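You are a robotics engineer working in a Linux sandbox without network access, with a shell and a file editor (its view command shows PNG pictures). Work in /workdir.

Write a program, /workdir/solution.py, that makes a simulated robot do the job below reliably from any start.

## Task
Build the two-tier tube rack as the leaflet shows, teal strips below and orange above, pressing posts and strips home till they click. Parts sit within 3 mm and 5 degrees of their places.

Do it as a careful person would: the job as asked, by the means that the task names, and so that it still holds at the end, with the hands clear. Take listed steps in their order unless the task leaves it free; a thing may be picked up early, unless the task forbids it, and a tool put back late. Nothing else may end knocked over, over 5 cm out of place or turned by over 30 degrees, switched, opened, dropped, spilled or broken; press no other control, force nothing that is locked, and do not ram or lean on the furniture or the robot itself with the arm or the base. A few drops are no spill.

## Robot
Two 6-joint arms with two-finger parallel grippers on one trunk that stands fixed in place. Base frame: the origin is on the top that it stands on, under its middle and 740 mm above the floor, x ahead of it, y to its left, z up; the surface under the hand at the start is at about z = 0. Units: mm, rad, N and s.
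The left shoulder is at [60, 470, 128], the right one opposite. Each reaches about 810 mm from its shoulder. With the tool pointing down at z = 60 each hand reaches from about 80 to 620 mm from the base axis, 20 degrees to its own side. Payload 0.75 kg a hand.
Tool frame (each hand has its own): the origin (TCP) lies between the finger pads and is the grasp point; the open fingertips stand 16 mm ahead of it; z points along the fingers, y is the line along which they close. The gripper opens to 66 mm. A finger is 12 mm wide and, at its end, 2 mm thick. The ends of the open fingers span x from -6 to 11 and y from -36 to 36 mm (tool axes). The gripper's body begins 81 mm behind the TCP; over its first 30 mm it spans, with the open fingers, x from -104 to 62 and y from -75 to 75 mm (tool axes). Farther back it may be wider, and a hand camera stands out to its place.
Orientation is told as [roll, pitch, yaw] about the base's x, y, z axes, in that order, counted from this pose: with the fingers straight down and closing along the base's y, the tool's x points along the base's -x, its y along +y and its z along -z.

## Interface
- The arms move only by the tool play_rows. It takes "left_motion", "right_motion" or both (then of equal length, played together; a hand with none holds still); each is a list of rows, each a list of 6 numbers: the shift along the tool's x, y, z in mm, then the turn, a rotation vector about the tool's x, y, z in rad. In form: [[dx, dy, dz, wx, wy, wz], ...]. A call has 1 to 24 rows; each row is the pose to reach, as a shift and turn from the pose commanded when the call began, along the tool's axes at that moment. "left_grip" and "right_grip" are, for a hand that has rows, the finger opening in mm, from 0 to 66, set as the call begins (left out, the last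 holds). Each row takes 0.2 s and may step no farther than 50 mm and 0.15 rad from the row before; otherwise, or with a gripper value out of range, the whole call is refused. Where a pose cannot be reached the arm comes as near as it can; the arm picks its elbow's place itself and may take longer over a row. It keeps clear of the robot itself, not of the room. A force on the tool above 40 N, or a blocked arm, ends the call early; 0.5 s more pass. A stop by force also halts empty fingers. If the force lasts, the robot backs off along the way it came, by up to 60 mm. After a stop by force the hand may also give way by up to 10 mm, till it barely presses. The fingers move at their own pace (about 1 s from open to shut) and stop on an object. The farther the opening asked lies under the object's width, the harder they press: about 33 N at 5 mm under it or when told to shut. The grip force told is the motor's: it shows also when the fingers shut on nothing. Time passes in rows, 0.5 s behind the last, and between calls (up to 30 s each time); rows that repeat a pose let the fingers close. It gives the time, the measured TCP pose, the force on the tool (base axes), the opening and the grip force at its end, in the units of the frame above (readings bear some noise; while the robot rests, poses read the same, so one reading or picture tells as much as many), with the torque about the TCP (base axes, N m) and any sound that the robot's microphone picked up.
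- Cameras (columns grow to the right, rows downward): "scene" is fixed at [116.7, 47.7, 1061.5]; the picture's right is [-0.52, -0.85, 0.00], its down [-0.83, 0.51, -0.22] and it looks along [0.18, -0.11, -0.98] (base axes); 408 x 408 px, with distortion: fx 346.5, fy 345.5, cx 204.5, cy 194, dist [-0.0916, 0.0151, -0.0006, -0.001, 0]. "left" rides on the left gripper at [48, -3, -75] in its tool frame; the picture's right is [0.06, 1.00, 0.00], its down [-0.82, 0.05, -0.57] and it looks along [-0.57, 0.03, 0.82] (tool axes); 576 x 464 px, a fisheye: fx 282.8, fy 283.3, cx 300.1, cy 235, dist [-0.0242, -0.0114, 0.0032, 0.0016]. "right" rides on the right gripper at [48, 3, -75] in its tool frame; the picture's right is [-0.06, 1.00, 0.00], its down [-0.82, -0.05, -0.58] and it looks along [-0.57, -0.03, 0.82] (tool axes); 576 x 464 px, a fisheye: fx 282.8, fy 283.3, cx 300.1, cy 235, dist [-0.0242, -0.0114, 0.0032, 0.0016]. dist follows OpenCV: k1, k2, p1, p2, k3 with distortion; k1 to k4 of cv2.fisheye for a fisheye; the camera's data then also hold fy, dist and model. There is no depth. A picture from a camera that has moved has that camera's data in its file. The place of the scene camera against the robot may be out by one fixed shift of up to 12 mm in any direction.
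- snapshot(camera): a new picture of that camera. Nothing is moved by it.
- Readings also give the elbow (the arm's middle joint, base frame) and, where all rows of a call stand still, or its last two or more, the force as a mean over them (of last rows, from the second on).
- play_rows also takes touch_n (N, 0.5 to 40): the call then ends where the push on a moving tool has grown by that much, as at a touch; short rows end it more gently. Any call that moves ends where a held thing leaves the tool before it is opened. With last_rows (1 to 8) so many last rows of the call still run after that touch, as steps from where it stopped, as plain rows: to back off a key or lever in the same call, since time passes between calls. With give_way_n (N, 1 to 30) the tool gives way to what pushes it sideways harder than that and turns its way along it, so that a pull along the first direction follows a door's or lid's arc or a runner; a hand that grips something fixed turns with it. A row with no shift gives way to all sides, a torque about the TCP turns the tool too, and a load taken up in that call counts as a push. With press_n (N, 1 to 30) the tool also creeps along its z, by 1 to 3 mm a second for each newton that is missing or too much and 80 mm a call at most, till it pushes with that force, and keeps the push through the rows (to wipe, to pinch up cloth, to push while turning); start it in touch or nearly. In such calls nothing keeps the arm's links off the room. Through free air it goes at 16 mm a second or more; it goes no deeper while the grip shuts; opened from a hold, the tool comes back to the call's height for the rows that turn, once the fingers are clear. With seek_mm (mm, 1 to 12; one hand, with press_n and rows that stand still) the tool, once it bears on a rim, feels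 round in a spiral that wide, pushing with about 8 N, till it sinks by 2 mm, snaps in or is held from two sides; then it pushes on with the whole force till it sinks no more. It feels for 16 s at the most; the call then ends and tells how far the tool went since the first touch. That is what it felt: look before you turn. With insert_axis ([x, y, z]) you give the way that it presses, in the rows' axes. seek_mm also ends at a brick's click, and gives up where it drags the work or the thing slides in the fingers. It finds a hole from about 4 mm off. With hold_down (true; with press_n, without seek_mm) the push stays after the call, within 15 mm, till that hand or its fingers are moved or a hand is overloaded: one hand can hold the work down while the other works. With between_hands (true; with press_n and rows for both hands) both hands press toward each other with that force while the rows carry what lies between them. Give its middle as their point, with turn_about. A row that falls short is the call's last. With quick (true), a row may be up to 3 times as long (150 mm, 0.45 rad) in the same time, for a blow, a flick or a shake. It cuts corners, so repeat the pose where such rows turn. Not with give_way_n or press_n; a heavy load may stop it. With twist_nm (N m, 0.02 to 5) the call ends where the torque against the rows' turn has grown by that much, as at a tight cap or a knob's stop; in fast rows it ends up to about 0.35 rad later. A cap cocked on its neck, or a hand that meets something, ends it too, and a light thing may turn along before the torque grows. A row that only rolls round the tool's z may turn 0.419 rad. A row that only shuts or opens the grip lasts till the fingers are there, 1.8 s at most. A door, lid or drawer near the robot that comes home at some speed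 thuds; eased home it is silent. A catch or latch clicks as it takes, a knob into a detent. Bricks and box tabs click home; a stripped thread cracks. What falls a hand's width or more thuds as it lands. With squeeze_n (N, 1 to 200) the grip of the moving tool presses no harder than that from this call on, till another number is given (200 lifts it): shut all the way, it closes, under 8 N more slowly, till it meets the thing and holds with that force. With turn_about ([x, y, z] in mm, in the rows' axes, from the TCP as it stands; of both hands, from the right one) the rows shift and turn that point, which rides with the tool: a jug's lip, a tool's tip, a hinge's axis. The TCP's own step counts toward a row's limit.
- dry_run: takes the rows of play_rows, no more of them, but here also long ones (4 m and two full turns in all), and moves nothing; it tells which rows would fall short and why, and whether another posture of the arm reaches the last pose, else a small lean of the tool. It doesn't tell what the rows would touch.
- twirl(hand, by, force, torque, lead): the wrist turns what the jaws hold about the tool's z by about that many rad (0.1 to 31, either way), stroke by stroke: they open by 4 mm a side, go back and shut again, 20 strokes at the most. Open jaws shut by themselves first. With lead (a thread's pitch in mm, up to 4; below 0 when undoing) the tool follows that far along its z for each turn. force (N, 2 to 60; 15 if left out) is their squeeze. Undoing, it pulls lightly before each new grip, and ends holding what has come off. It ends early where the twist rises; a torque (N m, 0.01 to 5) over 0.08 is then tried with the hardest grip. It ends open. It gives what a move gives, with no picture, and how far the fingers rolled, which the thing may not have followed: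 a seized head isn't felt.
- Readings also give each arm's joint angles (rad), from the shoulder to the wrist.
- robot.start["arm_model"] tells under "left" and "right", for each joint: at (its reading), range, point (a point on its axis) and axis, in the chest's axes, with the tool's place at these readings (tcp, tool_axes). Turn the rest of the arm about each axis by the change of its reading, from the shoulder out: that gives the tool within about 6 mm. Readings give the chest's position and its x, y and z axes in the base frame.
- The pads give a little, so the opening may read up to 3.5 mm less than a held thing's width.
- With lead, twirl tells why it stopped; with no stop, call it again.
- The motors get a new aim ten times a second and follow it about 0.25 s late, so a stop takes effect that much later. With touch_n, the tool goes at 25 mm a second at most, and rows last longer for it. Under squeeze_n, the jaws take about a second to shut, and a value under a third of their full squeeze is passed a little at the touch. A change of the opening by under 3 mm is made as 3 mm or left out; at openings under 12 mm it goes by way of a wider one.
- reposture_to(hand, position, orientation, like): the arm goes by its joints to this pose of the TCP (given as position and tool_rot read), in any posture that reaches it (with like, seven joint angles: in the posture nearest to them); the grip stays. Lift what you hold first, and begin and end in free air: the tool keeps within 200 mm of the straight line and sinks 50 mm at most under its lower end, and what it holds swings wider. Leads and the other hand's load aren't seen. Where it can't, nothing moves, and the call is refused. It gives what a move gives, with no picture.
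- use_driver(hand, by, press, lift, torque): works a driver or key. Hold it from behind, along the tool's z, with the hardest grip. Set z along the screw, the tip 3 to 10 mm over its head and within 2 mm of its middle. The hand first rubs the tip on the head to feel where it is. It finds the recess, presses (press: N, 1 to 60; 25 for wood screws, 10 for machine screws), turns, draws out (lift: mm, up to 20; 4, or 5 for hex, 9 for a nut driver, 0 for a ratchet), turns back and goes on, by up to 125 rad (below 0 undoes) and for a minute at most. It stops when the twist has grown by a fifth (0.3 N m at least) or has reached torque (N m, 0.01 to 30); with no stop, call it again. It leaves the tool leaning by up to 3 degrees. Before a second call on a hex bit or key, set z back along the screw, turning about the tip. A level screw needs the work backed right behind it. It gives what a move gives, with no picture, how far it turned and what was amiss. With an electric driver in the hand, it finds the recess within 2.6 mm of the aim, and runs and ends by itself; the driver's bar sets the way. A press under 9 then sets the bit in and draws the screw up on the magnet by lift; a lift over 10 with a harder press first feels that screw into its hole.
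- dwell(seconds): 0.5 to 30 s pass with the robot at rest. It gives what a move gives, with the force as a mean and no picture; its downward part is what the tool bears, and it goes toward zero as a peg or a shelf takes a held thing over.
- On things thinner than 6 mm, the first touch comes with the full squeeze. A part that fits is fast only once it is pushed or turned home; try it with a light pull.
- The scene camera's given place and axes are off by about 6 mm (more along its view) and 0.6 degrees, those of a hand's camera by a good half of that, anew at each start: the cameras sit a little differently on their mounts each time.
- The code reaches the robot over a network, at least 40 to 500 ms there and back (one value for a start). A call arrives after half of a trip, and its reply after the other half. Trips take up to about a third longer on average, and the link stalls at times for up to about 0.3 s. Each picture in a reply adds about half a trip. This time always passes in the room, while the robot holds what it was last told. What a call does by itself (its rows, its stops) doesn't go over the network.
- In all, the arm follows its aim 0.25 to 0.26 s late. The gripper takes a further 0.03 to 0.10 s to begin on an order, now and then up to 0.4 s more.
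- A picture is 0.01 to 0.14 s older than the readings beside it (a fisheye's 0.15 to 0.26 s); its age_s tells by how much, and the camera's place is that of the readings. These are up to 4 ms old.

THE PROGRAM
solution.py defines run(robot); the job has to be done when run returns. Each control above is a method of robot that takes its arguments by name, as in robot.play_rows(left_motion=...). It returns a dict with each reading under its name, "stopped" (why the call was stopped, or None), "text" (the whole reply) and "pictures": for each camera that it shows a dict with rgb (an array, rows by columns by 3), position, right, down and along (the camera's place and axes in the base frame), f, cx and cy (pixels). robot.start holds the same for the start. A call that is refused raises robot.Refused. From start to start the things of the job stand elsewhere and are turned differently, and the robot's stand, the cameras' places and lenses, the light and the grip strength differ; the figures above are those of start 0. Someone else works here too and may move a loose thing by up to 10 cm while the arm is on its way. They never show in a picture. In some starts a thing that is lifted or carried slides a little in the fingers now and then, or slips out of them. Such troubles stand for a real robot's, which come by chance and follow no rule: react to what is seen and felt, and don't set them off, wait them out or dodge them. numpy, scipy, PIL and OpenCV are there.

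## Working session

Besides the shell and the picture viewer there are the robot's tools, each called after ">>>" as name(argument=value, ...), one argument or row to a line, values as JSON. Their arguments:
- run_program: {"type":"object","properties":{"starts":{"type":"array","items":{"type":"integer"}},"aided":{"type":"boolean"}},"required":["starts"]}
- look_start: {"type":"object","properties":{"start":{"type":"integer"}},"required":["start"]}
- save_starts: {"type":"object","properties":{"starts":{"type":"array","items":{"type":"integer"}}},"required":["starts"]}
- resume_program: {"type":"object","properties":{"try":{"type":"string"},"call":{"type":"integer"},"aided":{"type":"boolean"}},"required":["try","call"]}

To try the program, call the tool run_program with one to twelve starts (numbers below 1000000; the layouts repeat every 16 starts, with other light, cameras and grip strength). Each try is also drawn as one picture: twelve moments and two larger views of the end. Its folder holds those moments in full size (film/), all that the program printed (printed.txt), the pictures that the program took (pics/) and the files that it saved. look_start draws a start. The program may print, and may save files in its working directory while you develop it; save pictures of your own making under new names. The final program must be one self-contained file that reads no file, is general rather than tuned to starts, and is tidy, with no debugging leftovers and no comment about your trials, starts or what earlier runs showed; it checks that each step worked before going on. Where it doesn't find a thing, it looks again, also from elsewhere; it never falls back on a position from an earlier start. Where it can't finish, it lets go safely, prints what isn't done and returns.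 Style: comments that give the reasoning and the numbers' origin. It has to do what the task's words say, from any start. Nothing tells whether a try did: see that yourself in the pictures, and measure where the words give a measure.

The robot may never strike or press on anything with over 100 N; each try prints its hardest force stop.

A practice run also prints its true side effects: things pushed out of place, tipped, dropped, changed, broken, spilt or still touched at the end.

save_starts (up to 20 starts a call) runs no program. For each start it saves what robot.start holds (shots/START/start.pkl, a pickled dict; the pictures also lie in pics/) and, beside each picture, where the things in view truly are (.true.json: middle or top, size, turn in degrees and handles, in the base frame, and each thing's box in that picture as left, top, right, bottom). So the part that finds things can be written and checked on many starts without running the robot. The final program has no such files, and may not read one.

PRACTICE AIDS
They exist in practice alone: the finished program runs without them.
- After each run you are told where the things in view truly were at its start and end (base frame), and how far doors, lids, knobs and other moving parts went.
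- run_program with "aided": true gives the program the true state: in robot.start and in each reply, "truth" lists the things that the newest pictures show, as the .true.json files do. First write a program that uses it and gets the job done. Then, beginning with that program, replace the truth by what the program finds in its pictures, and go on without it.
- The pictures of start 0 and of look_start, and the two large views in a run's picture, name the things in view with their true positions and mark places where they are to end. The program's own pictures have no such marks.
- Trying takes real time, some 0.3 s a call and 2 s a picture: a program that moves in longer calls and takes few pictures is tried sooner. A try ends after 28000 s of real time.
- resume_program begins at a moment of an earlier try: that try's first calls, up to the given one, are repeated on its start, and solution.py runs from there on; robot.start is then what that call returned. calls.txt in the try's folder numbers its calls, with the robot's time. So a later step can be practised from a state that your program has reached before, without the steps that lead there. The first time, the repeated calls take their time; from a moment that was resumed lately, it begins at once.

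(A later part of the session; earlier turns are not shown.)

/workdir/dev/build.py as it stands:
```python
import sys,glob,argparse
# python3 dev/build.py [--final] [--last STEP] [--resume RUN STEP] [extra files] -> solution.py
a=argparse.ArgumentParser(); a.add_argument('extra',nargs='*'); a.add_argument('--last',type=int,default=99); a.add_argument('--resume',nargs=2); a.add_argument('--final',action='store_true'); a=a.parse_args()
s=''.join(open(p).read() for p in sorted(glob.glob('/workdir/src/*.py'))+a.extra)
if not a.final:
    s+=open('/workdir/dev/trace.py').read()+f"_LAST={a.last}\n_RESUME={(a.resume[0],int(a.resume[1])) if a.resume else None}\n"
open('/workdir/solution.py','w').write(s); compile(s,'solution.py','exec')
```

```bash
cd /workdir; cat src/h_job.py
```

```text
# ---------------------------------------------------------------- the job

# How far above its seat a part first meets its pins, socket or posts; the points of it that must find them; and
# the pitch at which to search for them, about as much as their tapers catch.
ENTRY = {"post": 20.0, "rail": POST_FOOT + POST_LENGTH - UPPER_FOOT, "teal strip": 9.0, "orange strip": 9.0}
KEY = {"post": POST_LENGTH / 2, "rail": POST_Y, "teal strip": PIN_Y, "orange strip": PIN_Y}
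SEARCH_PITCH = {"post": 2.0, "rail": 1.4, "teal strip": 1.0, "orange strip": 1.0}
SPIRAL = np.array([np.sqrt(max(i - 1, 0)) * 0.65 * pointing(2.4 * i, np.pi / 2) for i in range(12)])
FINGERTIPS = [(3.3, 0, TIP)]


def hold_doubt(hold, shifts, turns):
    """The covariance of a held part's pose, from shifts and from turns about the pads: each one sigma, in tool axes."""
    lever = hold[:3, 3] - [3.3, 0, 10]
    steps = [np.r_[shift, 0, 0, 0] for shift in shifts] + [np.r_[np.cross(turn, lever), turn] for turn in turns]
    steps = np.array(steps) @ np.kron(np.eye(2), hold[:3, :3])
    return steps.T @ steps


class Job(World):

    # ------------------------------------------------------------ choosing

    def choose(self, kind, seats):
        """The next move. All seats are shared out among the parts first, so that none is left with a bad match."""
        rack, relief, things = self.calibration.rack, self.relief(), self.stock(kind)
        ends = [holds(self.arms, kind, rack @ seat, relief) for seat in seats]
        starts = [holds(self.arms, kind, thing.place, self.relief(thing)) for thing in things]
        plans = [[Plan(thing, start, end, seat) for end, seat in zip(ends, seats)] for thing, start in zip(things, starts)]
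        costs = np.array([[min(plan.cost, 40) - 5 * self.in_the_way(plan.thing) for plan in row] for row in plans])
        pairs = list(zip(*linear_sum_assignment(costs)))
        if kind == "post":      # the far ones first: the hand leans over the near sockets to reach them
            i, j = max(pairs, key=lambda p: np.linalg.norm((rack @ seats[p[1]])[:3, 3] - plans[p[0]][p[1]].arm.shoulder))
        else:
            i, j = min(pairs, key=lambda p: costs[p])
        plan = plans[i][j]
        say(kind, costs.min(1), plan.arm.side, plan.thing.place[:3, 3], "cost", round(plan.cost, 1), "seat", plan.seat[:3, 3], "grasp", *plan.grasp[:3, 2:].T)
        if plan.cost > 9:
            plan = min([plan] + self.relays(plan.thing, starts[i], ends[j]), key=lambda plan: plan.cost)
            say("  relay", plan.seat is None, round(plan.cost, 1), plan.arm.side, plan.target[:3, 3])
        if not np.isfinite(plan.cost):
            raise Failed(f"a {kind} is out of reach")
        return plan

    def on_rack(self, thing):
        return (np.abs(apply(inverse(self.calibration.rack), thing.line(5))[:, :2]) < [122, 104]).all(1).any()

    def in_the_way(self, thing):
        """Whether it lies on something else, or on the rack."""
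        return self.on_rack(thing) or (thing.kind == "tube" and thing.place[2, 3] > 9 and not self.cradled(thing))

    def free_spots(self, thing):
        """Places on the bare table where this part could lie with 20 mm to spare."""
        spots = np.array([pose((x, y, TUBE_RADIUS * (thing.kind in RODS)), rot_z(turn)) for x, y, turn in grid_of(
            np.arange(130, 560, 35), np.arange(-440, 441, 40), np.radians([0, 45, 90, 135]))])
        footprint = grid_of(np.linspace(-0.5, 0.5, 17) * thing.length, [-12, 12], [0])
        return spots[self.relief(thing).depths(apply(spots, footprint) * [1, 1, 0])[2] == 0]

    def relays(self, thing, starts, ends):
        """Moves to a free spot of the table, from where another grasp or the other arm can take it to its seat."""
        relief, plans = self.relief(thing), []
        for place in self.rng.permutation(self.free_spots(thing))[:60 * (thing.kind != "post")]:
            between = holds(self.arms, thing.kind, place, relief)
            plans.append(Plan(thing, starts, between))
            plans[-1].cost += Plan(Thing(thing.kind, place), between, ends).cost + 3
        return plans

    # ------------------------------------------------------------ taking

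    def lose(self, thing, reason):
        self.loose.remove(thing)
        self.lost = thing
        raise Setback(reason)

    def refit(self, thing, shot, afresh=False):
        """Fits a loose part against the camera as the readings place it, so that the arm's errors cancel."""
        place, share = upright(thing.kind, thing.place), 0
        if thing.standing:      # its ring tells little about its height, which the block fixes
            cov = spread(1.2, 5, 5, 0, 0, 0) if afresh else spread(1.2, 1.5, 1.5, 0, 0, 0)
        else:
            # Between two postures, the readings' errors differ by about a millimetre.
            cov = spread(4, 4, 5, 0.02, 0.05, 0.03) if afresh else thing.cov + spread(1.1, 1.1, 0.8, 0.005, 0.005, 0.005)
            traced, share = trace_bar(shot, thing.kind, place, 40 * afresh, 2 + 10 * afresh)
            if afresh and share > 0.4 and thing.kind != "rail":     # a rail is too tall to be traced on one plane
                place = traced
        trial = Thing(thing.kind, place, cov)
        cov = align(shot, shot.camera, np.zeros((6, 6)), [trial] + self.scenery(thing), shot.mask, 3)[1]
        say("    refit", round(share, 2), trial.seen, round(trial.support, 2), trial.place[:3, 3] - thing.place[:3, 3], trial.place[:3, 3],
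            np.degrees(trial.place[2, :2]))
        # The rack is no ground to trace a part against; there, and for a standing post, the edges have to do.
        by_edges = (thing.standing or self.on_rack(thing)) and trial.seen > 11 and trial.support > 0.45
        if share < 0.35 and not by_edges:
            self.lose(thing, f"a {thing.kind} is no longer where it was")
        thing.place, thing.cov = trial.place, cov[6:12, 6:12]

    def measure(self, arm, thing, near):
        """Looks at a part from afar. A tube may lie aslant on other things, which only shows from two sides."""
        if thing.standing:
            self.refit(thing, self.look(arm, thing.place[:3, 3] + np.outer([45, 65], Z), near, 140), True)
        elif thing.kind in RODS:
            across = upright(thing.kind, thing.place)[:3, 1]
            for k in (1, -1):
                self.refit(thing, self.look(arm, thing.line(5), near, 190, 30 * (0.3 * k * across - Z)), k > 0)
        else:
            self.refit(thing, self.look(arm, thing.line(5), near, 200), True)

    def take(self, plan):
        """Measures the part from afar and from close by, and grips it. Gives the plan as it was carried out."""
        arm, thing, kind = plan.arm, plan.thing, plan.thing.kind
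        self.measure(arm, thing, arm.joints(plan.source @ plan.grasp))
        relief = self.relief(thing)
        plan = Plan(thing, holds([arm], kind, thing.place, relief), plan.ends, plan.seat)
        thing.misses = thing.misses + 3 * (GRASPS[kind][0][:, :3, 2] @ plan.grasp[:3, 2] > 0.99)
        if not np.isfinite(plan.cost):
            raise Setback("out of this arm's reach")
        turn = inverse(upright(kind, thing.place)) @ plan.source
        above = shifted(plan.source @ plan.grasp, 28 * Z)
        # Wide open, the fingers hide the least; but they may not have the room.
        roomy = relief.depths(apply(above, hand_points(66)))[1] == 0
        self.travel(arm, arm.joints(above), hold=2, grip=66 if roomy else OPENING[kind] + 12)
        self.refit(thing, arm.snapshot())

        plan.source = upright(kind, thing.place) @ turn
        tool, strip = plan.source @ plan.grasp, "strip" in kind
        over = shifted(tool, (10 if strip else 18) * Z)
        arm.line(over, grip=OPENING[kind], hold=3)
        arm.settle(over, FINGERTIPS, [1.1, 1.1, 4] if strip else [2, 2, 5], 4)
        arm.line(shifted(tool, -2.0 * strip * Z), pace=8, hold=1, free=not strip)
        arm.settle(shifted(tool, -0.8 * strip * Z), FINGERTIPS, [2.2, 2.2, 1.8 if strip else 1.0], 3)
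        miss = apply(arm.true_pose(), FINGERTIPS[0]) - apply(tool, FINGERTIPS[0])
        say("    at grasp", miss, arm.force, arm.opening)
        if np.abs(miss).max() > 3.2:
            self.lose(thing, "the fingers did not get down beside the part")
        arm.grip(0, 3)
        say("    closed", arm.opening, arm.reply[arm.side + "_grip_force"], apply(arm.true_pose(), FINGERTIPS[0]) - apply(tool, FINGERTIPS[0]))
        if abs(arm.opening + 0.7 - WIDTH[kind]) > 2:      # the pads give about 0.7 mm
            arm.grip(OPENING[kind] + 8)
            self.lose(thing, "the fingers did not close on the part")

        # Closing centres the part between the fingers and turns it into their plane.
        hold = inverse(arm.true_pose()) @ plan.source
        along, across = unit(hold[:3, 0] * [1, 0, 1]), Y * np.sign(hold[1, 1])
        hold = pose(hold[:3, 3] * [1, 0, 1], np.column_stack([along, across, np.cross(along, across)]))
        self.loose.remove(thing)
        doubt = hold_doubt(hold, np.diag([1.4, 0.3, 1.3]), [0.02 * along, 0.015 * Y, 0.006 * np.cross(along, Y)])
        arm.load = Thing(kind, hold, doubt, held=True)
        arm.load.misses, arm.load.source = thing.misses, plan.source
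        return plan

    def lift(self, arm, by=LIFT):
        arm.follow([raised(arm, arm.q, h) for h in np.linspace(0, by, int(by / 15) + 2)[1:]])

    def release(self, arm):
        kind, arm.load = arm.load.kind, None
        arm.grip(OPENING[kind] + (6 if "strip" in kind else -2), 2)
        self.lift(arm)

    def put_aside(self, arm):
        """A post goes back into the block; any other part to the nearest free spot that suits the way it is held."""
        load, place = arm.load, arm.load.source
        spots = self.free_spots(load)
        if len(spots) and not (load.kind == "post" and abs(place[2, 0]) > 0.8):
            spots = np.r_[spots, spots @ pose(rotation=rot_z(np.pi))]
            tools = spots @ inverse(load.place)
            costs = pose_costs(arm, tools, OPENING[load.kind], self.relief(), LIFT) + np.abs(arm.joints(tools) - arm.q).sum(1)
            place = spots[costs.argmin()] if np.isfinite(costs.min()) else place
        self.set_down(arm, place)

    def set_down(self, arm, place):
        """Puts the held part at a place off the rack."""
        load = arm.load
        self.travel(arm, arm.joints(shifted(place @ inverse(load.place), 32 * Z)), hold=1)
        self.sight_load(arm, arm.snapshot())
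        tool = place @ inverse(load.place)
        arm.settle(shifted(tool, 28 * Z), load.line(), [1.2, 1.2, 4], 4)
        arm.line(shifted(tool, 4 * Z), pace=8, free=False)
        arm.sink(place[:3, 3], 9)
        self.loose.append(Thing(load.kind, upright(load.kind, arm.true_pose() @ load.place)))
        self.loose[-1].misses = load.misses
        self.release(arm)

    # ------------------------------------------------------------ placing

    def sight_load(self, arm, shot):
        """Fits the held part. It may have slid, mostly downward, and turned between the pads; so a wide search
        is made as well, and counts if it explains clearly more edges."""
        load, down = arm.load, -arm.true_pose()[2, :3] * [1, 0, 1]
        creep = hold_doubt(load.place, [0.2 * X, 0.2 * Z], [0.003 * Y])
        slide = hold_doubt(load.place, [5 * down, 4 * X, 2 * Z], [0.06 * Y])
        fits = [Body(load.pieces, inverse(arm.mount) @ load.place, load.cov + more, carried=True) for more in (creep, slide)]
        for body in fits:
            body.cov = align(shot, shot.camera, np.zeros((6, 6)), [body] + self.scenery(), shot.mask, 3)[1][6:12, 6:12]
        slid = fits[1].support > 0.5 and fits[1].evidence > 1.1 * fits[0].evidence + 3.5
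        say("    load", "SLID" * int(slid), *[(b.seen, round(b.support, 2), round(b.evidence), step_to(load.place, arm.mount @ b.place) * [1, 1, 1, 57, 57, 57]) for b in fits])
        load.place, load.cov = arm.mount @ fits[int(slid)].place, fits[int(slid)].cov

    def sight_both(self, arm):
        """A close picture of the held part over its seat. The hand hides most of the rack, but the rest is near."""
        shot = arm.snapshot()
        self.sight_rack(shot, least=20)
        self.sight_load(arm, shot)

    def tool_for(self, arm, place):
        """The tool's pose with the held part at a place in the rack's axes."""
        return self.calibration.rack @ place @ inverse(arm.load.place)

    def off_seat(self, arm, target, points):
        """How far these points of the held part are from their places, in the rack's axes."""
        return apply(inverse(self.calibration.rack) @ arm.true_pose() @ arm.load.place, points) - apply(target, points)

    def hover(self, arm, target, height):
        """A wide look at the rack, for it may have been moved, and then a close one from over the seat."""
        kind, above = arm.load.kind, shifted(target, height * Z)
        top = 30 if kind == "post" else target[2, 3]
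        marks = grid_of([-RAIL_X, RAIL_X], np.linspace(-POST_Y, POST_Y, 5), [top])
        for attempt, doubt in enumerate((2, 8, 2, 8)):
            if attempt == 2:
                self.relocate_rack()
            self.calibration.loosen_rack((doubt, doubt, doubt / 130))
            shot = self.look(arm, apply(self.calibration.rack, marks), arm.joints(self.tool_for(arm, above)), 200)
            if self.sight_rack(shot):
                break
        else:
            raise Setback("the rack does not show from over the seat")
        self.sight_load(arm, shot)
        if min(arm.slack(arm.joints(self.tool_for(arm, place))) for place in (target, above)) < -0.08:
            raise Setback("the seat is out of reach with the part held like this")
        if kind not in RODS:    # these would hide the very rail that they are to meet: step aside, towards the arm
            above = shifted(above, 28 * X * np.sign(apply(inverse(self.calibration.rack), arm.shoulder)[0] - target[0, 3]))
        self.travel(arm, arm.joints(self.tool_for(arm, above)), hold=1)
        self.sight_both(arm)

    def push_on(self, arm, target):
        """Tries the part on its pins, socket or posts in a spiral of light touches, and presses it home once it sinks."""
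        kind, entry = arm.load.kind, ENTRY[arm.load.kind]
        keys = np.outer([1] if kind == "post" else [1, -1], KEY[kind] * X)
        self.hover(arm, target, entry + 16)
        point = apply(self.calibration.rack @ target, keys).mean(0)
        # The shoulder lowers the part along an arc, which is to pass through the aim where the part enters.
        arc = arm.rates(point + entry * Z)[:, 1]
        arm.clicked = False
        for offset in SPIRAL * SEARCH_PITCH[kind]:
            def over():
                return shifted(self.tool_for(arm, shifted(target, offset + (entry - 1) * Z)), 6 * arc / arc[2])

            arm.line(over(), pace=12, hold=1)
            self.sight_both(arm)
            arm.settle(over(), apply(arm.load.place, keys), [0.8, 0.8, 2.5], 5)
            say("    over", offset, *self.off_seat(arm, target, keys))
            arm.sink(point, entry + 14)
            height = self.off_seat(arm, target, keys)[:, 2].mean()
            say("      down", *self.off_seat(arm, target, keys), arm.force)
            # On the rim, a part is as high as its entry; with one end only on a pin or post, half as high.
            if height < (0.7 if "strip" in kind else 0.45) * entry and self.press_home(arm, target, keys):
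                return True
            self.lift(arm, max(entry + 5 - self.off_seat(arm, target, keys)[:, 2].min(), 4))
            self.calibration.loosen_rack((0.7, 0.7, 0.005))
            arm.load.cov = arm.load.cov + hold_doubt(arm.load.place, [0.5 * Z], [0.015 * Y])
        return False

    def press_home(self, arm, target, keys):
        """Presses harder till it clicks; push fits take up to 30 N. A rail has no click, and only has to be down."""
        clicks = arm.load.kind != "rail"
        rest, point = arm.q, apply(self.calibration.rack @ target, keys).mean(0)
        for force in range(8, 37 if clicks else 17, 4):
            arm.press(rest, point, [force - 2, force, force])
            off = self.off_seat(arm, target, keys).mean(0)
            say("      press", force, *self.off_seat(arm, target, keys), arm.force, arm.clicked)
            if arm.clicked or np.linalg.norm(arm.force) > 33 or np.abs(off).max() > 10:     # the last: it gives way
                break
        arm.press(rest, point, np.linspace(force, 0, 4)[1:])
        say("      eased", *self.off_seat(arm, target, keys), arm.force, arm.clicked, arm.opening)
        return arm.clicked if clicks else abs(off[2]) < 4.5

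    def lay_tube(self, arm, target, attempt):
        """A tube has under 1 mm to spare at each end. So one end is dipped into its pocket and slid to the back wall.

        A second attempt dips and slides farther, in case the tube is not where it is thought to be in the fingers.
        """
        self.hover(arm, target, 28)

        def dipped(k, angle, out, up):
            end = target[:3, 3] + k * TUBE_LENGTH / 2 * X
            return self.tool_for(arm, pose(end + k * out * X + up * Z, rot_y(k * angle)) @ pose(-end) @ target)

        # First the end that the camera sees, if the arm allows.
        seen = -np.sign((target @ inverse(arm.load.place))[0, 0])
        first = max((seen, -seen), key=lambda k: min(arm.slack(arm.joints(dipped(k, 0.08, 0, 18))), 0.03))
        ends, pads = np.outer([1, -1], TUBE_LENGTH / 2 * X), -(arm.load.place[:3, 3] @ arm.load.place[:3, 0]) * X
        angle, back, out, up = ((0.08, -6, 3, 2.5), (0.11, -10, 7, 0))[attempt]
        for k in (first, -first):
            arm.line(dipped(k, angle, back, 18), hold=1)
            arm.settle(dipped(k, angle, back, 18), arm.load.line(), [2, 1.8, 4], 3)
            for place in (dipped(k, angle, back, up), dipped(k, angle, out, up), dipped(k, 0, out - 0.5, 2)):
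                arm.line(place, pace=5, free=False)
                say("    tube", k, *self.off_seat(arm, target, ends), arm.force)
            arm.sink(apply(self.calibration.rack @ target, pads), 12)
            height = self.off_seat(arm, target, pads)[2]
            say("    tube down", round(height, 1), pads[0].round(), *self.off_seat(arm, target, ends), arm.force)
            # With an end on top of a wall, its middle would stay 6.5 mm too high; with nothing under it, it sinks on.
            if -6 < height < 4 + 1.5 * attempt:
                return True
            self.lift(arm, 20 - min(height, 2))
        return False

    def inspect(self, arm, kind, seat):
        """Looks at a part that has no click to vouch for it. An end that has missed lies 13 mm or more too high."""
        for _ in range(2):
            self.calibration.loosen_rack((2, 2, 0.015))
            rack = self.calibration.rack
            part = Thing(kind, rack @ seat, spread(2, 2, 5, 0.02, 0.05, 0.02))
            shot = self.look(arm, part.line(5))
            self.sight_rack(shot, [part])
            off = apply(inverse(rack), part.line()) - Thing(kind, seat).line()
            say("    check", part.seen, round(part.support, 2), *off)
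            if off[:, 2].max() < 7.5 and part.support > 0.4:
                return
        self.loose.append(part)
        raise Setback(f"a {kind} is not in its seat")

    def deliver(self, plan):
        arm, kind = plan.arm, plan.thing.kind
        target = inverse(self.calibration.rack) @ plan.target
        for attempt in range(2):
            if self.lay_tube(arm, target, attempt) if kind == "tube" else self.push_on(arm, target):
                self.release(arm)
                if kind in ("tube", "rail"):
                    self.inspect(arm, kind, plan.seat)
                return
            self.lift(arm, 25)
        raise Setback(f"a {kind} does not go in")

    # ------------------------------------------------------------ step by step

    def recover(self):
        """Gets the hands free."""
        for arm in sorted(self.arms, key=lambda arm: arm is not self.busy):
            if arm.load and arm.opening < 5:
                self.lost, arm.load = Thing(arm.load.kind, arm.true_pose() @ arm.load.place), None
            if arm is self.busy:
                self.lift(arm)
            if arm.load:
                self.call_up(arm)
                self.put_aside(arm)

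    def fill(self, kind, seats):
        """One step of the leaflet."""
        seats, trouble = list(seats), None
        for _ in range(2 * len(seats) + 8):
            try:
                if trouble:
                    self.recover()
                    trouble = None
                self.search(kind, len(seats))
                plan = self.take(self.choose(kind, seats))
                self.lift(plan.arm)
                if plan.seat is None:
                    self.set_down(plan.arm, plan.target)
                    continue
                self.deliver(plan)
                self.built.append(Thing(kind, plan.seat))
                seats = [seat for seat in seats if seat is not plan.seat]
                if not seats:
                    return
            except Setback as setback:
                say("SETBACK", setback)
                trouble = setback
        raise Failed(f"a {kind} could not be put in ({trouble})")

    def build(self, first=0):
        for number, (kind, seats) in list(enumerate(STEPS))[first:]:
            self.checkpoint(number)
            self.fill(kind, seats)
        self.checkpoint(len(STEPS))

    def checkpoint(self, number):
        pass

    def withdraw(self):
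        """Leaves the hands empty and clear of everything."""
        for _ in range(3):
            try:
                if any(arm.load for arm in self.arms):
                    self.recover()
                if self.busy:
                    self.travel(self.busy, self.resting(self.busy), grip=66)
                return
            except Setback as setback:
                print(f"Held up while withdrawing: {setback}.")

    def missing(self):
        counts = {kind: COUNT[kind] - sum(part.kind == kind for part in self.built) for kind in COUNT}
        return ", ".join(f"{count} x {kind}" for kind, count in counts.items() if count)


def run(robot):
    job = Job(robot)
    try:
        job.survey()
        job.build()
        print("The rack is built.")
    except (Failed, Setback, robot.Refused) as reason:
        say("FAILED", reason)
        print(f"Not done: {reason}. Not built in: {job.missing()}.")
    job.withdraw()
```

```bash
cd /workdir; cat src/g_world.py; cat dev/trace.py
```

```text
# ---------------------------------------------------------------- what stands where

def tier(foot, strip):
    return [("tube", [pose((0, i * POCKET_PITCH, foot + POCKET_FLOOR + TUBE_RADIUS)) for i in range(-2, 3)]),
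            (strip, [pose((k * RAIL_X, 0, foot + RAIL_TOP), rot_z(np.pi / 2)) for k in (1, -1)])]


# The leaflet's steps 2 to 7: a kind of part, and its seats in the rack's axes.
STEPS = (tier(PLATE_TOP, "teal strip")
         + [("post", [standing_at(*xy) for xy in grid_of([-RAIL_X, RAIL_X], [-POST_Y, POST_Y])]),
            ("rail", [rail_place(k, UPPER_FOOT) @ inverse(ALONG) for k in (1, -1)])]
         + tier(UPPER_FOOT, "orange strip"))
COUNT = {kind: sum(len(seats) for other, seats in STEPS if other == kind) for kind in PIECES}

# Where each hand looks down at first: x, y (towards its own side) and its heading; together they cover the table.
OVERVIEWS = [(350, -30, -1.0), (370, 80, -1.57), (370, 330, -1.57), (170, 230, 0), (350, 230, 0), (540, 230, 0)]
BY_THE_WALL = [(520, 440, 0), (400, 470, 1.57), (250, 440, 0)]


class Failed(Exception):
    """A step that cannot be done."""


class World:
    """The arms, the rack with what is built in, and the loose parts; and the ways to look at them."""

    def __init__(self, robot):
        self.calibration = Calibration()
        self.arms = [Arm(robot, side, self.calibration) for side in SIGN]
        self.rng = np.random.default_rng(1)
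        self.loose, self.built = [], []
        # Till the table has been seen, all of it is taken to be as high as a standing post.
        self.fixed, self.wood = furniture([])
        self.fixed = np.maximum(self.fixed, 140)
        self.busy = None
        self.lost = None        # a part that has gone missing, where it was last
        for arm in self.arms:
            arm.find_fingers(arm.lens)
            arm.take_command()

    # ------------------------------------------------------------ room

    def relief(self, without=None):
        heights, rack = self.fixed.copy(), self.calibration.rack
        # Wood is as high as a cradle's ribs, except for the floor between them under a cradled tube. Any other
        # raised tube lies on something, perhaps unseen, that the fingers must not take along.
        floor = np.zeros_like(heights)
        for thing in self.loose:
            if self.cradled(thing):
                paint(floor, *apply(thing.place, [(-30, 0, 0), (30, 0, 0)]), 26)
                for x in (-68, 68):
                    paint(heights, *apply(upright(thing.kind, thing.place), [(x, -20, 5), (x, 20, 5)]), 8)
            elif thing.kind == "tube" and thing.place[2, 3] > 12:
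                paint(heights, *thing.line() - 4.5 * Z, 12)
        heights = np.maximum(heights, self.wood * np.where(floor > 0, 9, 28)).astype(np.float32)
        for y in np.linspace(-84, 84, 9):
            paint(heights, *apply(rack, [(-102, y, PLATE_TOP), (102, y, PLATE_TOP)]), 20)
        for k in (1, -1):
            paint_thing(heights, "rail", rack @ rail_place(k, PLATE_TOP) @ inverse(ALONG))
        for part in self.built:
            paint_thing(heights, part.kind, rack @ part.place)
        for thing in self.loose:
            if thing is not without:
                paint_thing(heights, thing.kind, thing.place)
        return Relief(heights)

    def cradled(self, thing):
        """Whether it is a tube at a cradle's height (22 mm), level, with wood beside it."""
        beside = cells_of(apply(upright(thing.kind, thing.place), grid_of([-40, 0, 40], np.arange(-120, 121, 15), [0])))
        return (thing.kind == "tube" and thing.place[2, 3] > 16 and abs(thing.place[2, 0]) < 0.04
                and self.wood[tuple(beside.T)].sum() > 5)

    def carried(self, arm):
        """The points of the hand and of what it holds, in tool axes."""
        points = hand_points(arm.opening)
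        if arm.load:
            line = arm.load.line(25) - 6 * arm.true_pose()[2, :3] * (arm.load.kind in RODS)
            points = np.r_[points, line]
        return points

    def resting(self, arm):
        """Beside its own shoulder, out of the other arm's way and above everything."""
        k = SIGN[arm.side]
        return arm.joints(pose((215, 440 * k, 330), rot_z(-0.2 * k) @ DOWN))

    def call_up(self, arm):
        """One arm works at a time; the other rests."""
        if self.busy not in (None, arm):
            self.travel(self.busy, self.resting(self.busy))
        self.busy = arm

    def travel(self, arm, goal, **options):
        return arm.follow(way_to(arm, goal, self.relief(), self.carried(arm)), **options)

    # ------------------------------------------------------------ looking

    def overview(self, arm, target, heading, distance):
        """A picture from above a spot, leaning and turning no more than the arm's length and the walls require."""
        target = np.r_[target[:2], 0.0]
        sideways = np.cross(unit((target - arm.shoulder) * [1, 1, 0]), Z)
        changes = grid_of(np.arange(-8, 17) * 0.06, np.arange(-3, 4) * 0.25)
        turns = [rot_vec(lean * sideways) @ rot_z(heading + turn) @ rot_y(-0.05) @ DOWN for lean, turn in changes]
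        tools = np.array([pose(target - R @ (distance * unit([-0.17, 0, 1]) + arm.mount[:3, 3]), R) for R in turns])
        costs = pose_costs(arm, shifted(tools, -20 * Z), 66, self.relief(), 20) + np.abs(changes) @ [12, 6]
        if costs.min() > 18:
            return []
        self.call_up(arm)
        self.travel(arm, arm.joints(tools[costs.argmin()]), hold=1, grip=None if arm.load else 66)
        return [arm.snapshot()]

    def look(self, arm, points, near=None, distance=220, aim=-4 * Z):
        """A picture that shows the points, taken with the joints close to `near`, so that their errors are alike."""
        self.call_up(arm)
        opening = arm.opening if arm.load else 66
        carried = self.carried(arm) if arm.load else hand_points(opening)
        q = vantage(arm, points, arm.q if near is None else near, self.relief(), carried, opening, self.rng, distance, aim)
        if q is not None:
            self.travel(arm, q, hold=1, grip=None if arm.load else opening)
        return arm.snapshot()

    def rack_bodies(self, place=None):
        """The rack as it is built so far. Rods mirror the rack around them, so they only count as hiding it."""
        place = self.calibration.rack if place is None else place
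        solid, rods = list(BASE), []
        for part in self.built:
            pieces = [(shape, part.place @ T) for shape, T in SLEEVES.get(part.kind, part.pieces)]
            (rods if part.kind in RODS else solid).extend(pieces)
        return [Body(solid, place), Body(rods, place, traced=False)]

    def scenery(self, without=None):
        """The rack and the loose parts, as bodies that only hide a part or lie behind it."""
        return [Body(body.pieces, body.place, traced=False) for body in self.rack_bodies() + self.loose if body is not without]

    def sight_rack(self, shot, others=(), least=50):
        """Measures the camera against the rack, and other bodies with it. False if the rack is not there."""
        arm, bodies = shot.arm, self.rack_bodies() + list(others)
        if arm.load:
            bodies.append(Body(arm.load.pieces, inverse(arm.mount) @ arm.load.place, carried=True, traced=False))
        shot.locate()
        camera, cov = align(shot, shot.camera, self.calibration.camera_cov(arm, shot.q, True), bodies, shot.mask, 3)
        say("    rack", bodies[0].seen, round(bodies[0].support, 2), round(bodies[0].firmness, 2), step_to(shot.camera, camera)[:3])
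        if bodies[0].seen < least or bodies[0].support < 0.45 or bodies[0].firmness < 0.3:
            return False
        self.calibration.learn(arm, shot.q, camera, cov[:6, :6])
        shot.locate()
        return True

    def find_rack(self, shots):
        """Searches whole pictures for the rack. It looks the same when turned by half, so the nearer turn is kept."""
        for shot in shots:
            for place in find_plates(PlanView(shot, 15))[:2]:
                if place[:3, 0] @ self.calibration.rack[:3, 0] < 0:
                    place = place @ pose(rotation=rot_z(np.pi))
                bodies = self.rack_bodies(place)
                bodies[0].cov = spread(12, 12, 0, 0, 0, 0.06)
                align(shot, shot.camera, shot.cov, bodies, shot.mask, 3)
                if bodies[0].seen > 250 and bodies[0].support > 0.6:
                    self.calibration.set_rack(bodies[0].place, (25, 25, 0.1))
                    return self.sight_rack(shot)
        return False

    def balance_white(self, arm, shots):
        """The plate is white, which shows the camera's colour cast."""
        spots = apply(self.calibration.rack, grid_of(np.linspace(-70, 70, 8), np.linspace(-80, 80, 8), [PLATE_TOP]))
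        colours = np.log(8 + np.concatenate(
            [shot.colours(shot.pixels(apply(inverse(shot.camera), spots))[None])[0, shot.shows(spots)] for shot in shots]))
        colours = colours[colours.max(1) < 5.5]      # not burnt out
        if len(colours):
            arm.white = np.median(colours[:, [0, 2]] - colours[:, [1]], axis=0)

    def sweep(self, arm, jitter=0.0):
        k = SIGN[arm.side]
        views = np.array(OVERVIEWS + (BY_THE_WALL if k < 0 else []))
        views += jitter * self.rng.uniform(-1, 1, views.shape) * [40, 40, 0.5]
        return [shot for x, y, heading in views for shot in self.overview(arm, (x, k * y), k * heading, 400)]

    def survey(self):
        """Finds the rack, calibrates both arms on it, and lists the loose parts."""
        for arm in self.arms:
            self.travel(arm, self.resting(arm))
        shots, found = [], False
        for arm in self.arms:
            mine = self.sweep(arm)
            found = found or self.find_rack(mine)
            if not found:
                mine = self.sweep(arm, 1.0)
                if not self.find_rack(mine):
                    raise Failed("the rack's base is not to be seen")
                found = True
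            close = self.look_around(self.calibration.rack[:3, 3], 290, arm)
            for shot in mine[:1] + close + mine[1:]:
                self.calibration.travelled(arm.side, 600)
                self.sight_rack(shot)
            self.calibration.travelled(arm.side, 2000)
            for shot in mine + close:
                shot.locate()
            self.balance_white(arm, mine + close)
            shots += mine
        for shot in shots:
            shot.locate()
        self.fixed, self.wood = furniture([PlanView(shot, 0) for shot in shots])
        beside = GROUND[(self.fixed > 500) & (np.abs(GROUND[..., 0] - 250) < 100)][:, 1]
        self.arms[1].wall = shoulder_of("right")[1] - beside.max(initial=GROUND[0, 0, 1])
        self.loose = self.list_things(shots, list(PIECES))

    def look_around(self, spot, distance=380, arm=None):
        """Two pictures from above a spot, so turned that what the fingers hide in one shows in the other."""
        arm = arm or min(self.arms, key=lambda arm: np.linalg.norm(arm.shoulder - spot))
        heading = np.arctan2(*(spot - arm.shoulder)[1::-1]) + self.rng.uniform(-0.3, 0.3)
        return [shot for turn in (0.9, -0.9) for shot in self.overview(arm, spot, heading + turn, distance)]

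    def relocate_rack(self):
        """The rack is not where it was: looks for it near there, then all over."""
        spot = self.calibration.rack[:3, 3]
        if not (self.find_rack(self.look_around(spot)) or any(self.find_rack(self.sweep(arm, 1.0)) for arm in self.arms)):
            raise Failed("the rack is not to be seen")

    def stock(self, kind):
        return [thing for thing in self.loose if thing.kind == kind]

    def search(self, kind, needed):
        """Looks around where a part went missing; while too few are known, all over the table from new viewpoints."""
        if self.lost:
            lost, self.lost = self.lost, None
            for thing in self.list_things(self.look_around(lost.place[:3, 3]), [lost.kind]):
                thing.misses = lost.misses * thing.overlaps(lost, 16)
                self.loose.append(thing)
        for arm in 2 * sorted(self.arms, key=lambda arm: arm is not self.busy):
            if len(self.stock(kind)) < needed:
                self.loose += self.list_things(self.sweep(arm, 1.0), [kind])
        if not self.stock(kind):
            raise Failed(f"no {kind} is to be found")

    def list_things(self, shots, kinds):
        """The loose parts of these kinds in the pictures, apart from those already known."""
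        bars = [kind for kind in kinds if kind != "post" or len(kinds) == 1]     # a post lies only after a fall
        found = [bar for shot in shots for bar in find_bars(PlanView(shot, 12), bars)]
        found += find_post_tops(shots) if "post" in kinds else []
        rack = self.calibration.rack
        known = self.loose + [Thing(part.kind, rack @ part.place) for part in self.built] + [
            Thing("rail", rack @ rail_place(k, PLATE_TOP) @ inverse(ALONG)) for k in (1, -1)]
        things, tried = [], []
        for score, kind, place in sorted(found, key=lambda f: -f[0]):
            thing = Thing(kind, place)
            taken = [other for other in known + things
                     if other.kind == kind or other.kind == "tube" and kind == "post" and not thing.standing]
            if (any(thing.overlaps(other, 16) for other in taken) or score < LEAST_SCORE[kind]
                    or any(thing.overlaps(other, 5) for other in tried if other.kind == kind)
                    or self.fixed[tuple(cells_of(place[:3, 3]))] > 60):
                continue
            tried.append(Thing(kind, place))
            # A rail's pockets may face either way.
            options = [Thing(kind, place @ pose(rotation=rot_z(turn)), thing.doubt(1.3))
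                       for turn in ((0, np.pi) if kind == "rail" else (0,))]
            thing = max(options, key=lambda option: option.fit(shots))
            thing.score = score + thing.support
            say("  candidate", kind, round(score, 2), round(thing.support, 2), thing.place[:3, 3].round())
            if thing.support > LEAST_SUPPORT[kind] and not any(thing.overlaps(other, 10) for other in taken):
                things.append(thing)
        things.sort(key=lambda thing: -thing.score)
        missing = {kind: COUNT[kind] - sum(other.kind == kind for other in self.loose + self.built) for kind in kinds}
        return [thing for kind in kinds for thing in [t for t in things if t.kind == kind][:missing[kind]]]


LEAST_SCORE = {"tube": 0.4, "post": 0.45, "teal strip": 0.33, "orange strip": 0.33, "rail": 0.33}
LEAST_SUPPORT = {"tube": 0.55, "post": 0.45, "teal strip": 0.35, "orange strip": 0.35, "rail": 0.55}


def say(*words):
    with np.printoptions(precision=1, suppress=True, linewidth=200):
        print(*words)


# ---- development only: record all calls, keep checkpoints, draw the fits
import pickle as _pickle, os as _os, time as _time
class _Recorder:
    def __init__(s,robot):
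        s._r=robot; s._f=open('log.pkl','wb'); s.Refused=robot.Refused; s.start=robot.start; s.n=0; s._save('start',{},robot.start)
    def _save(s,name,kw,r):
        r=dict(r)
        if r.get('pictures'): r['pictures']={k:dict(v,rgb=cv2.imencode('.png',np.asarray(v['rgb']))[1]) for k,v in r['pictures'].items()}
        _pickle.dump((name,kw,r),s._f); s._f.flush()
    def __getattr__(s,name):
        def call(**kw):
            r=getattr(s._r,name)(**kw); s.n+=1; s._save(name,kw,r)
            if r.get('stopped') or 'out of reach' in r.get('text',''): say('  #STOP',r.get('stopped'),[l for l in r['text'].split('\n') if 'reach' in l or 'stop' in l])
            return r
        return call
_dbg=open('debug.txt','w',buffering=1)
_rec=None
def say(*words):
    with np.printoptions(precision=1, suppress=True, linewidth=250, legacy='1.25'):
        print(_rec.n,*words,file=_dbg)
class _P(_pickle.Pickler):
    def persistent_id(s,o):
        if o is _rec: return 'robot'
        if isinstance(o,type) and globals().get(o.__name__) is o: return o.__name__
class _U(_pickle.Unpickler):
    def persistent_load(s,n): return _rec if n=='robot' else globals()[n]
def _checkpoint(job,number):
    say('checkpoint',number,'cpu',round(_time.process_time()))
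    with open(f'state{number}.pkl','wb') as f: _P(f,2).dump((job,_rec.n))
    if number==_LAST: raise StopIteration
Job.checkpoint=_checkpoint
_align=align
def align(picture,camera,camera_cov,bodies,mask=None,searches=2):
    cam,cov=_align(picture,camera,camera_cov,bodies,mask,searches)
    if _rec.n>58 and searches==3:
        im=cv2.resize(np.clip(picture.rgb/255,0,1)**0.75*255,None,fx=1.5,fy=1.5,interpolation=cv2.INTER_CUBIC).clip(0,255).astype('uint8')
        e=visible_edges(picture,cam,bodies,mask)
        if len(e['uv']):
            w,o=edge_peaks(edge_strength(picture,e,5)); t,tr=nearest_peaks(w,o,np.zeros(len(w)),1.0)
            for u,a,q in zip(e['uv'],e['across'],tr):
                c=(u+0.5)*1.5-0.5; d=a[::-1]*[1,-1]*1.5
                cv2.line(im,tuple(((c-d)*16).astype(int).tolist()),tuple(((c+d)*16).astype(int).tolist()),(0,255,0) if q>0.25 else (255,0,0),1,cv2.LINE_AA,4)
        _k=[0]
        while _os.path.exists(f'fit{_rec.n:04d}_{_k[0]}.jpg'): _k[0]+=1
        cv2.imwrite(f'fit{_rec.n:04d}_{_k[0]}.jpg',im[...,::-1],[cv2.IMWRITE_JPEG_QUALITY,88])
    return cam,cov
_run=run
def run(robot):
    global _rec
    cv2.setNumThreads(1)
    _rec=_Recorder(robot)
    try:
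        if _RESUME and not robot.start.get('clock')==0:
            job,_rec.n=_U(open(f'/workdir/runs/{_RESUME[0]}/state{_RESUME[1]}.pkl','rb')).load()
            job.build(_RESUME[1]); job.withdraw()
        else: _run(_rec)
    except StopIteration: pass
    except Failed as e: say('FAILED',e)
    except Exception:
        import traceback; say('CRASH',traceback.format_exc()); raise
    import resource; say('end cpu',round(_time.process_time()),'MB',resource.getrusage(resource.RUSAGE_SELF).ru_maxrss//1000)
```

```bash
cd /workdir; python3 dev/build.py && wc solution.py
```

```text
  2129  14180 110640 solution.py
```

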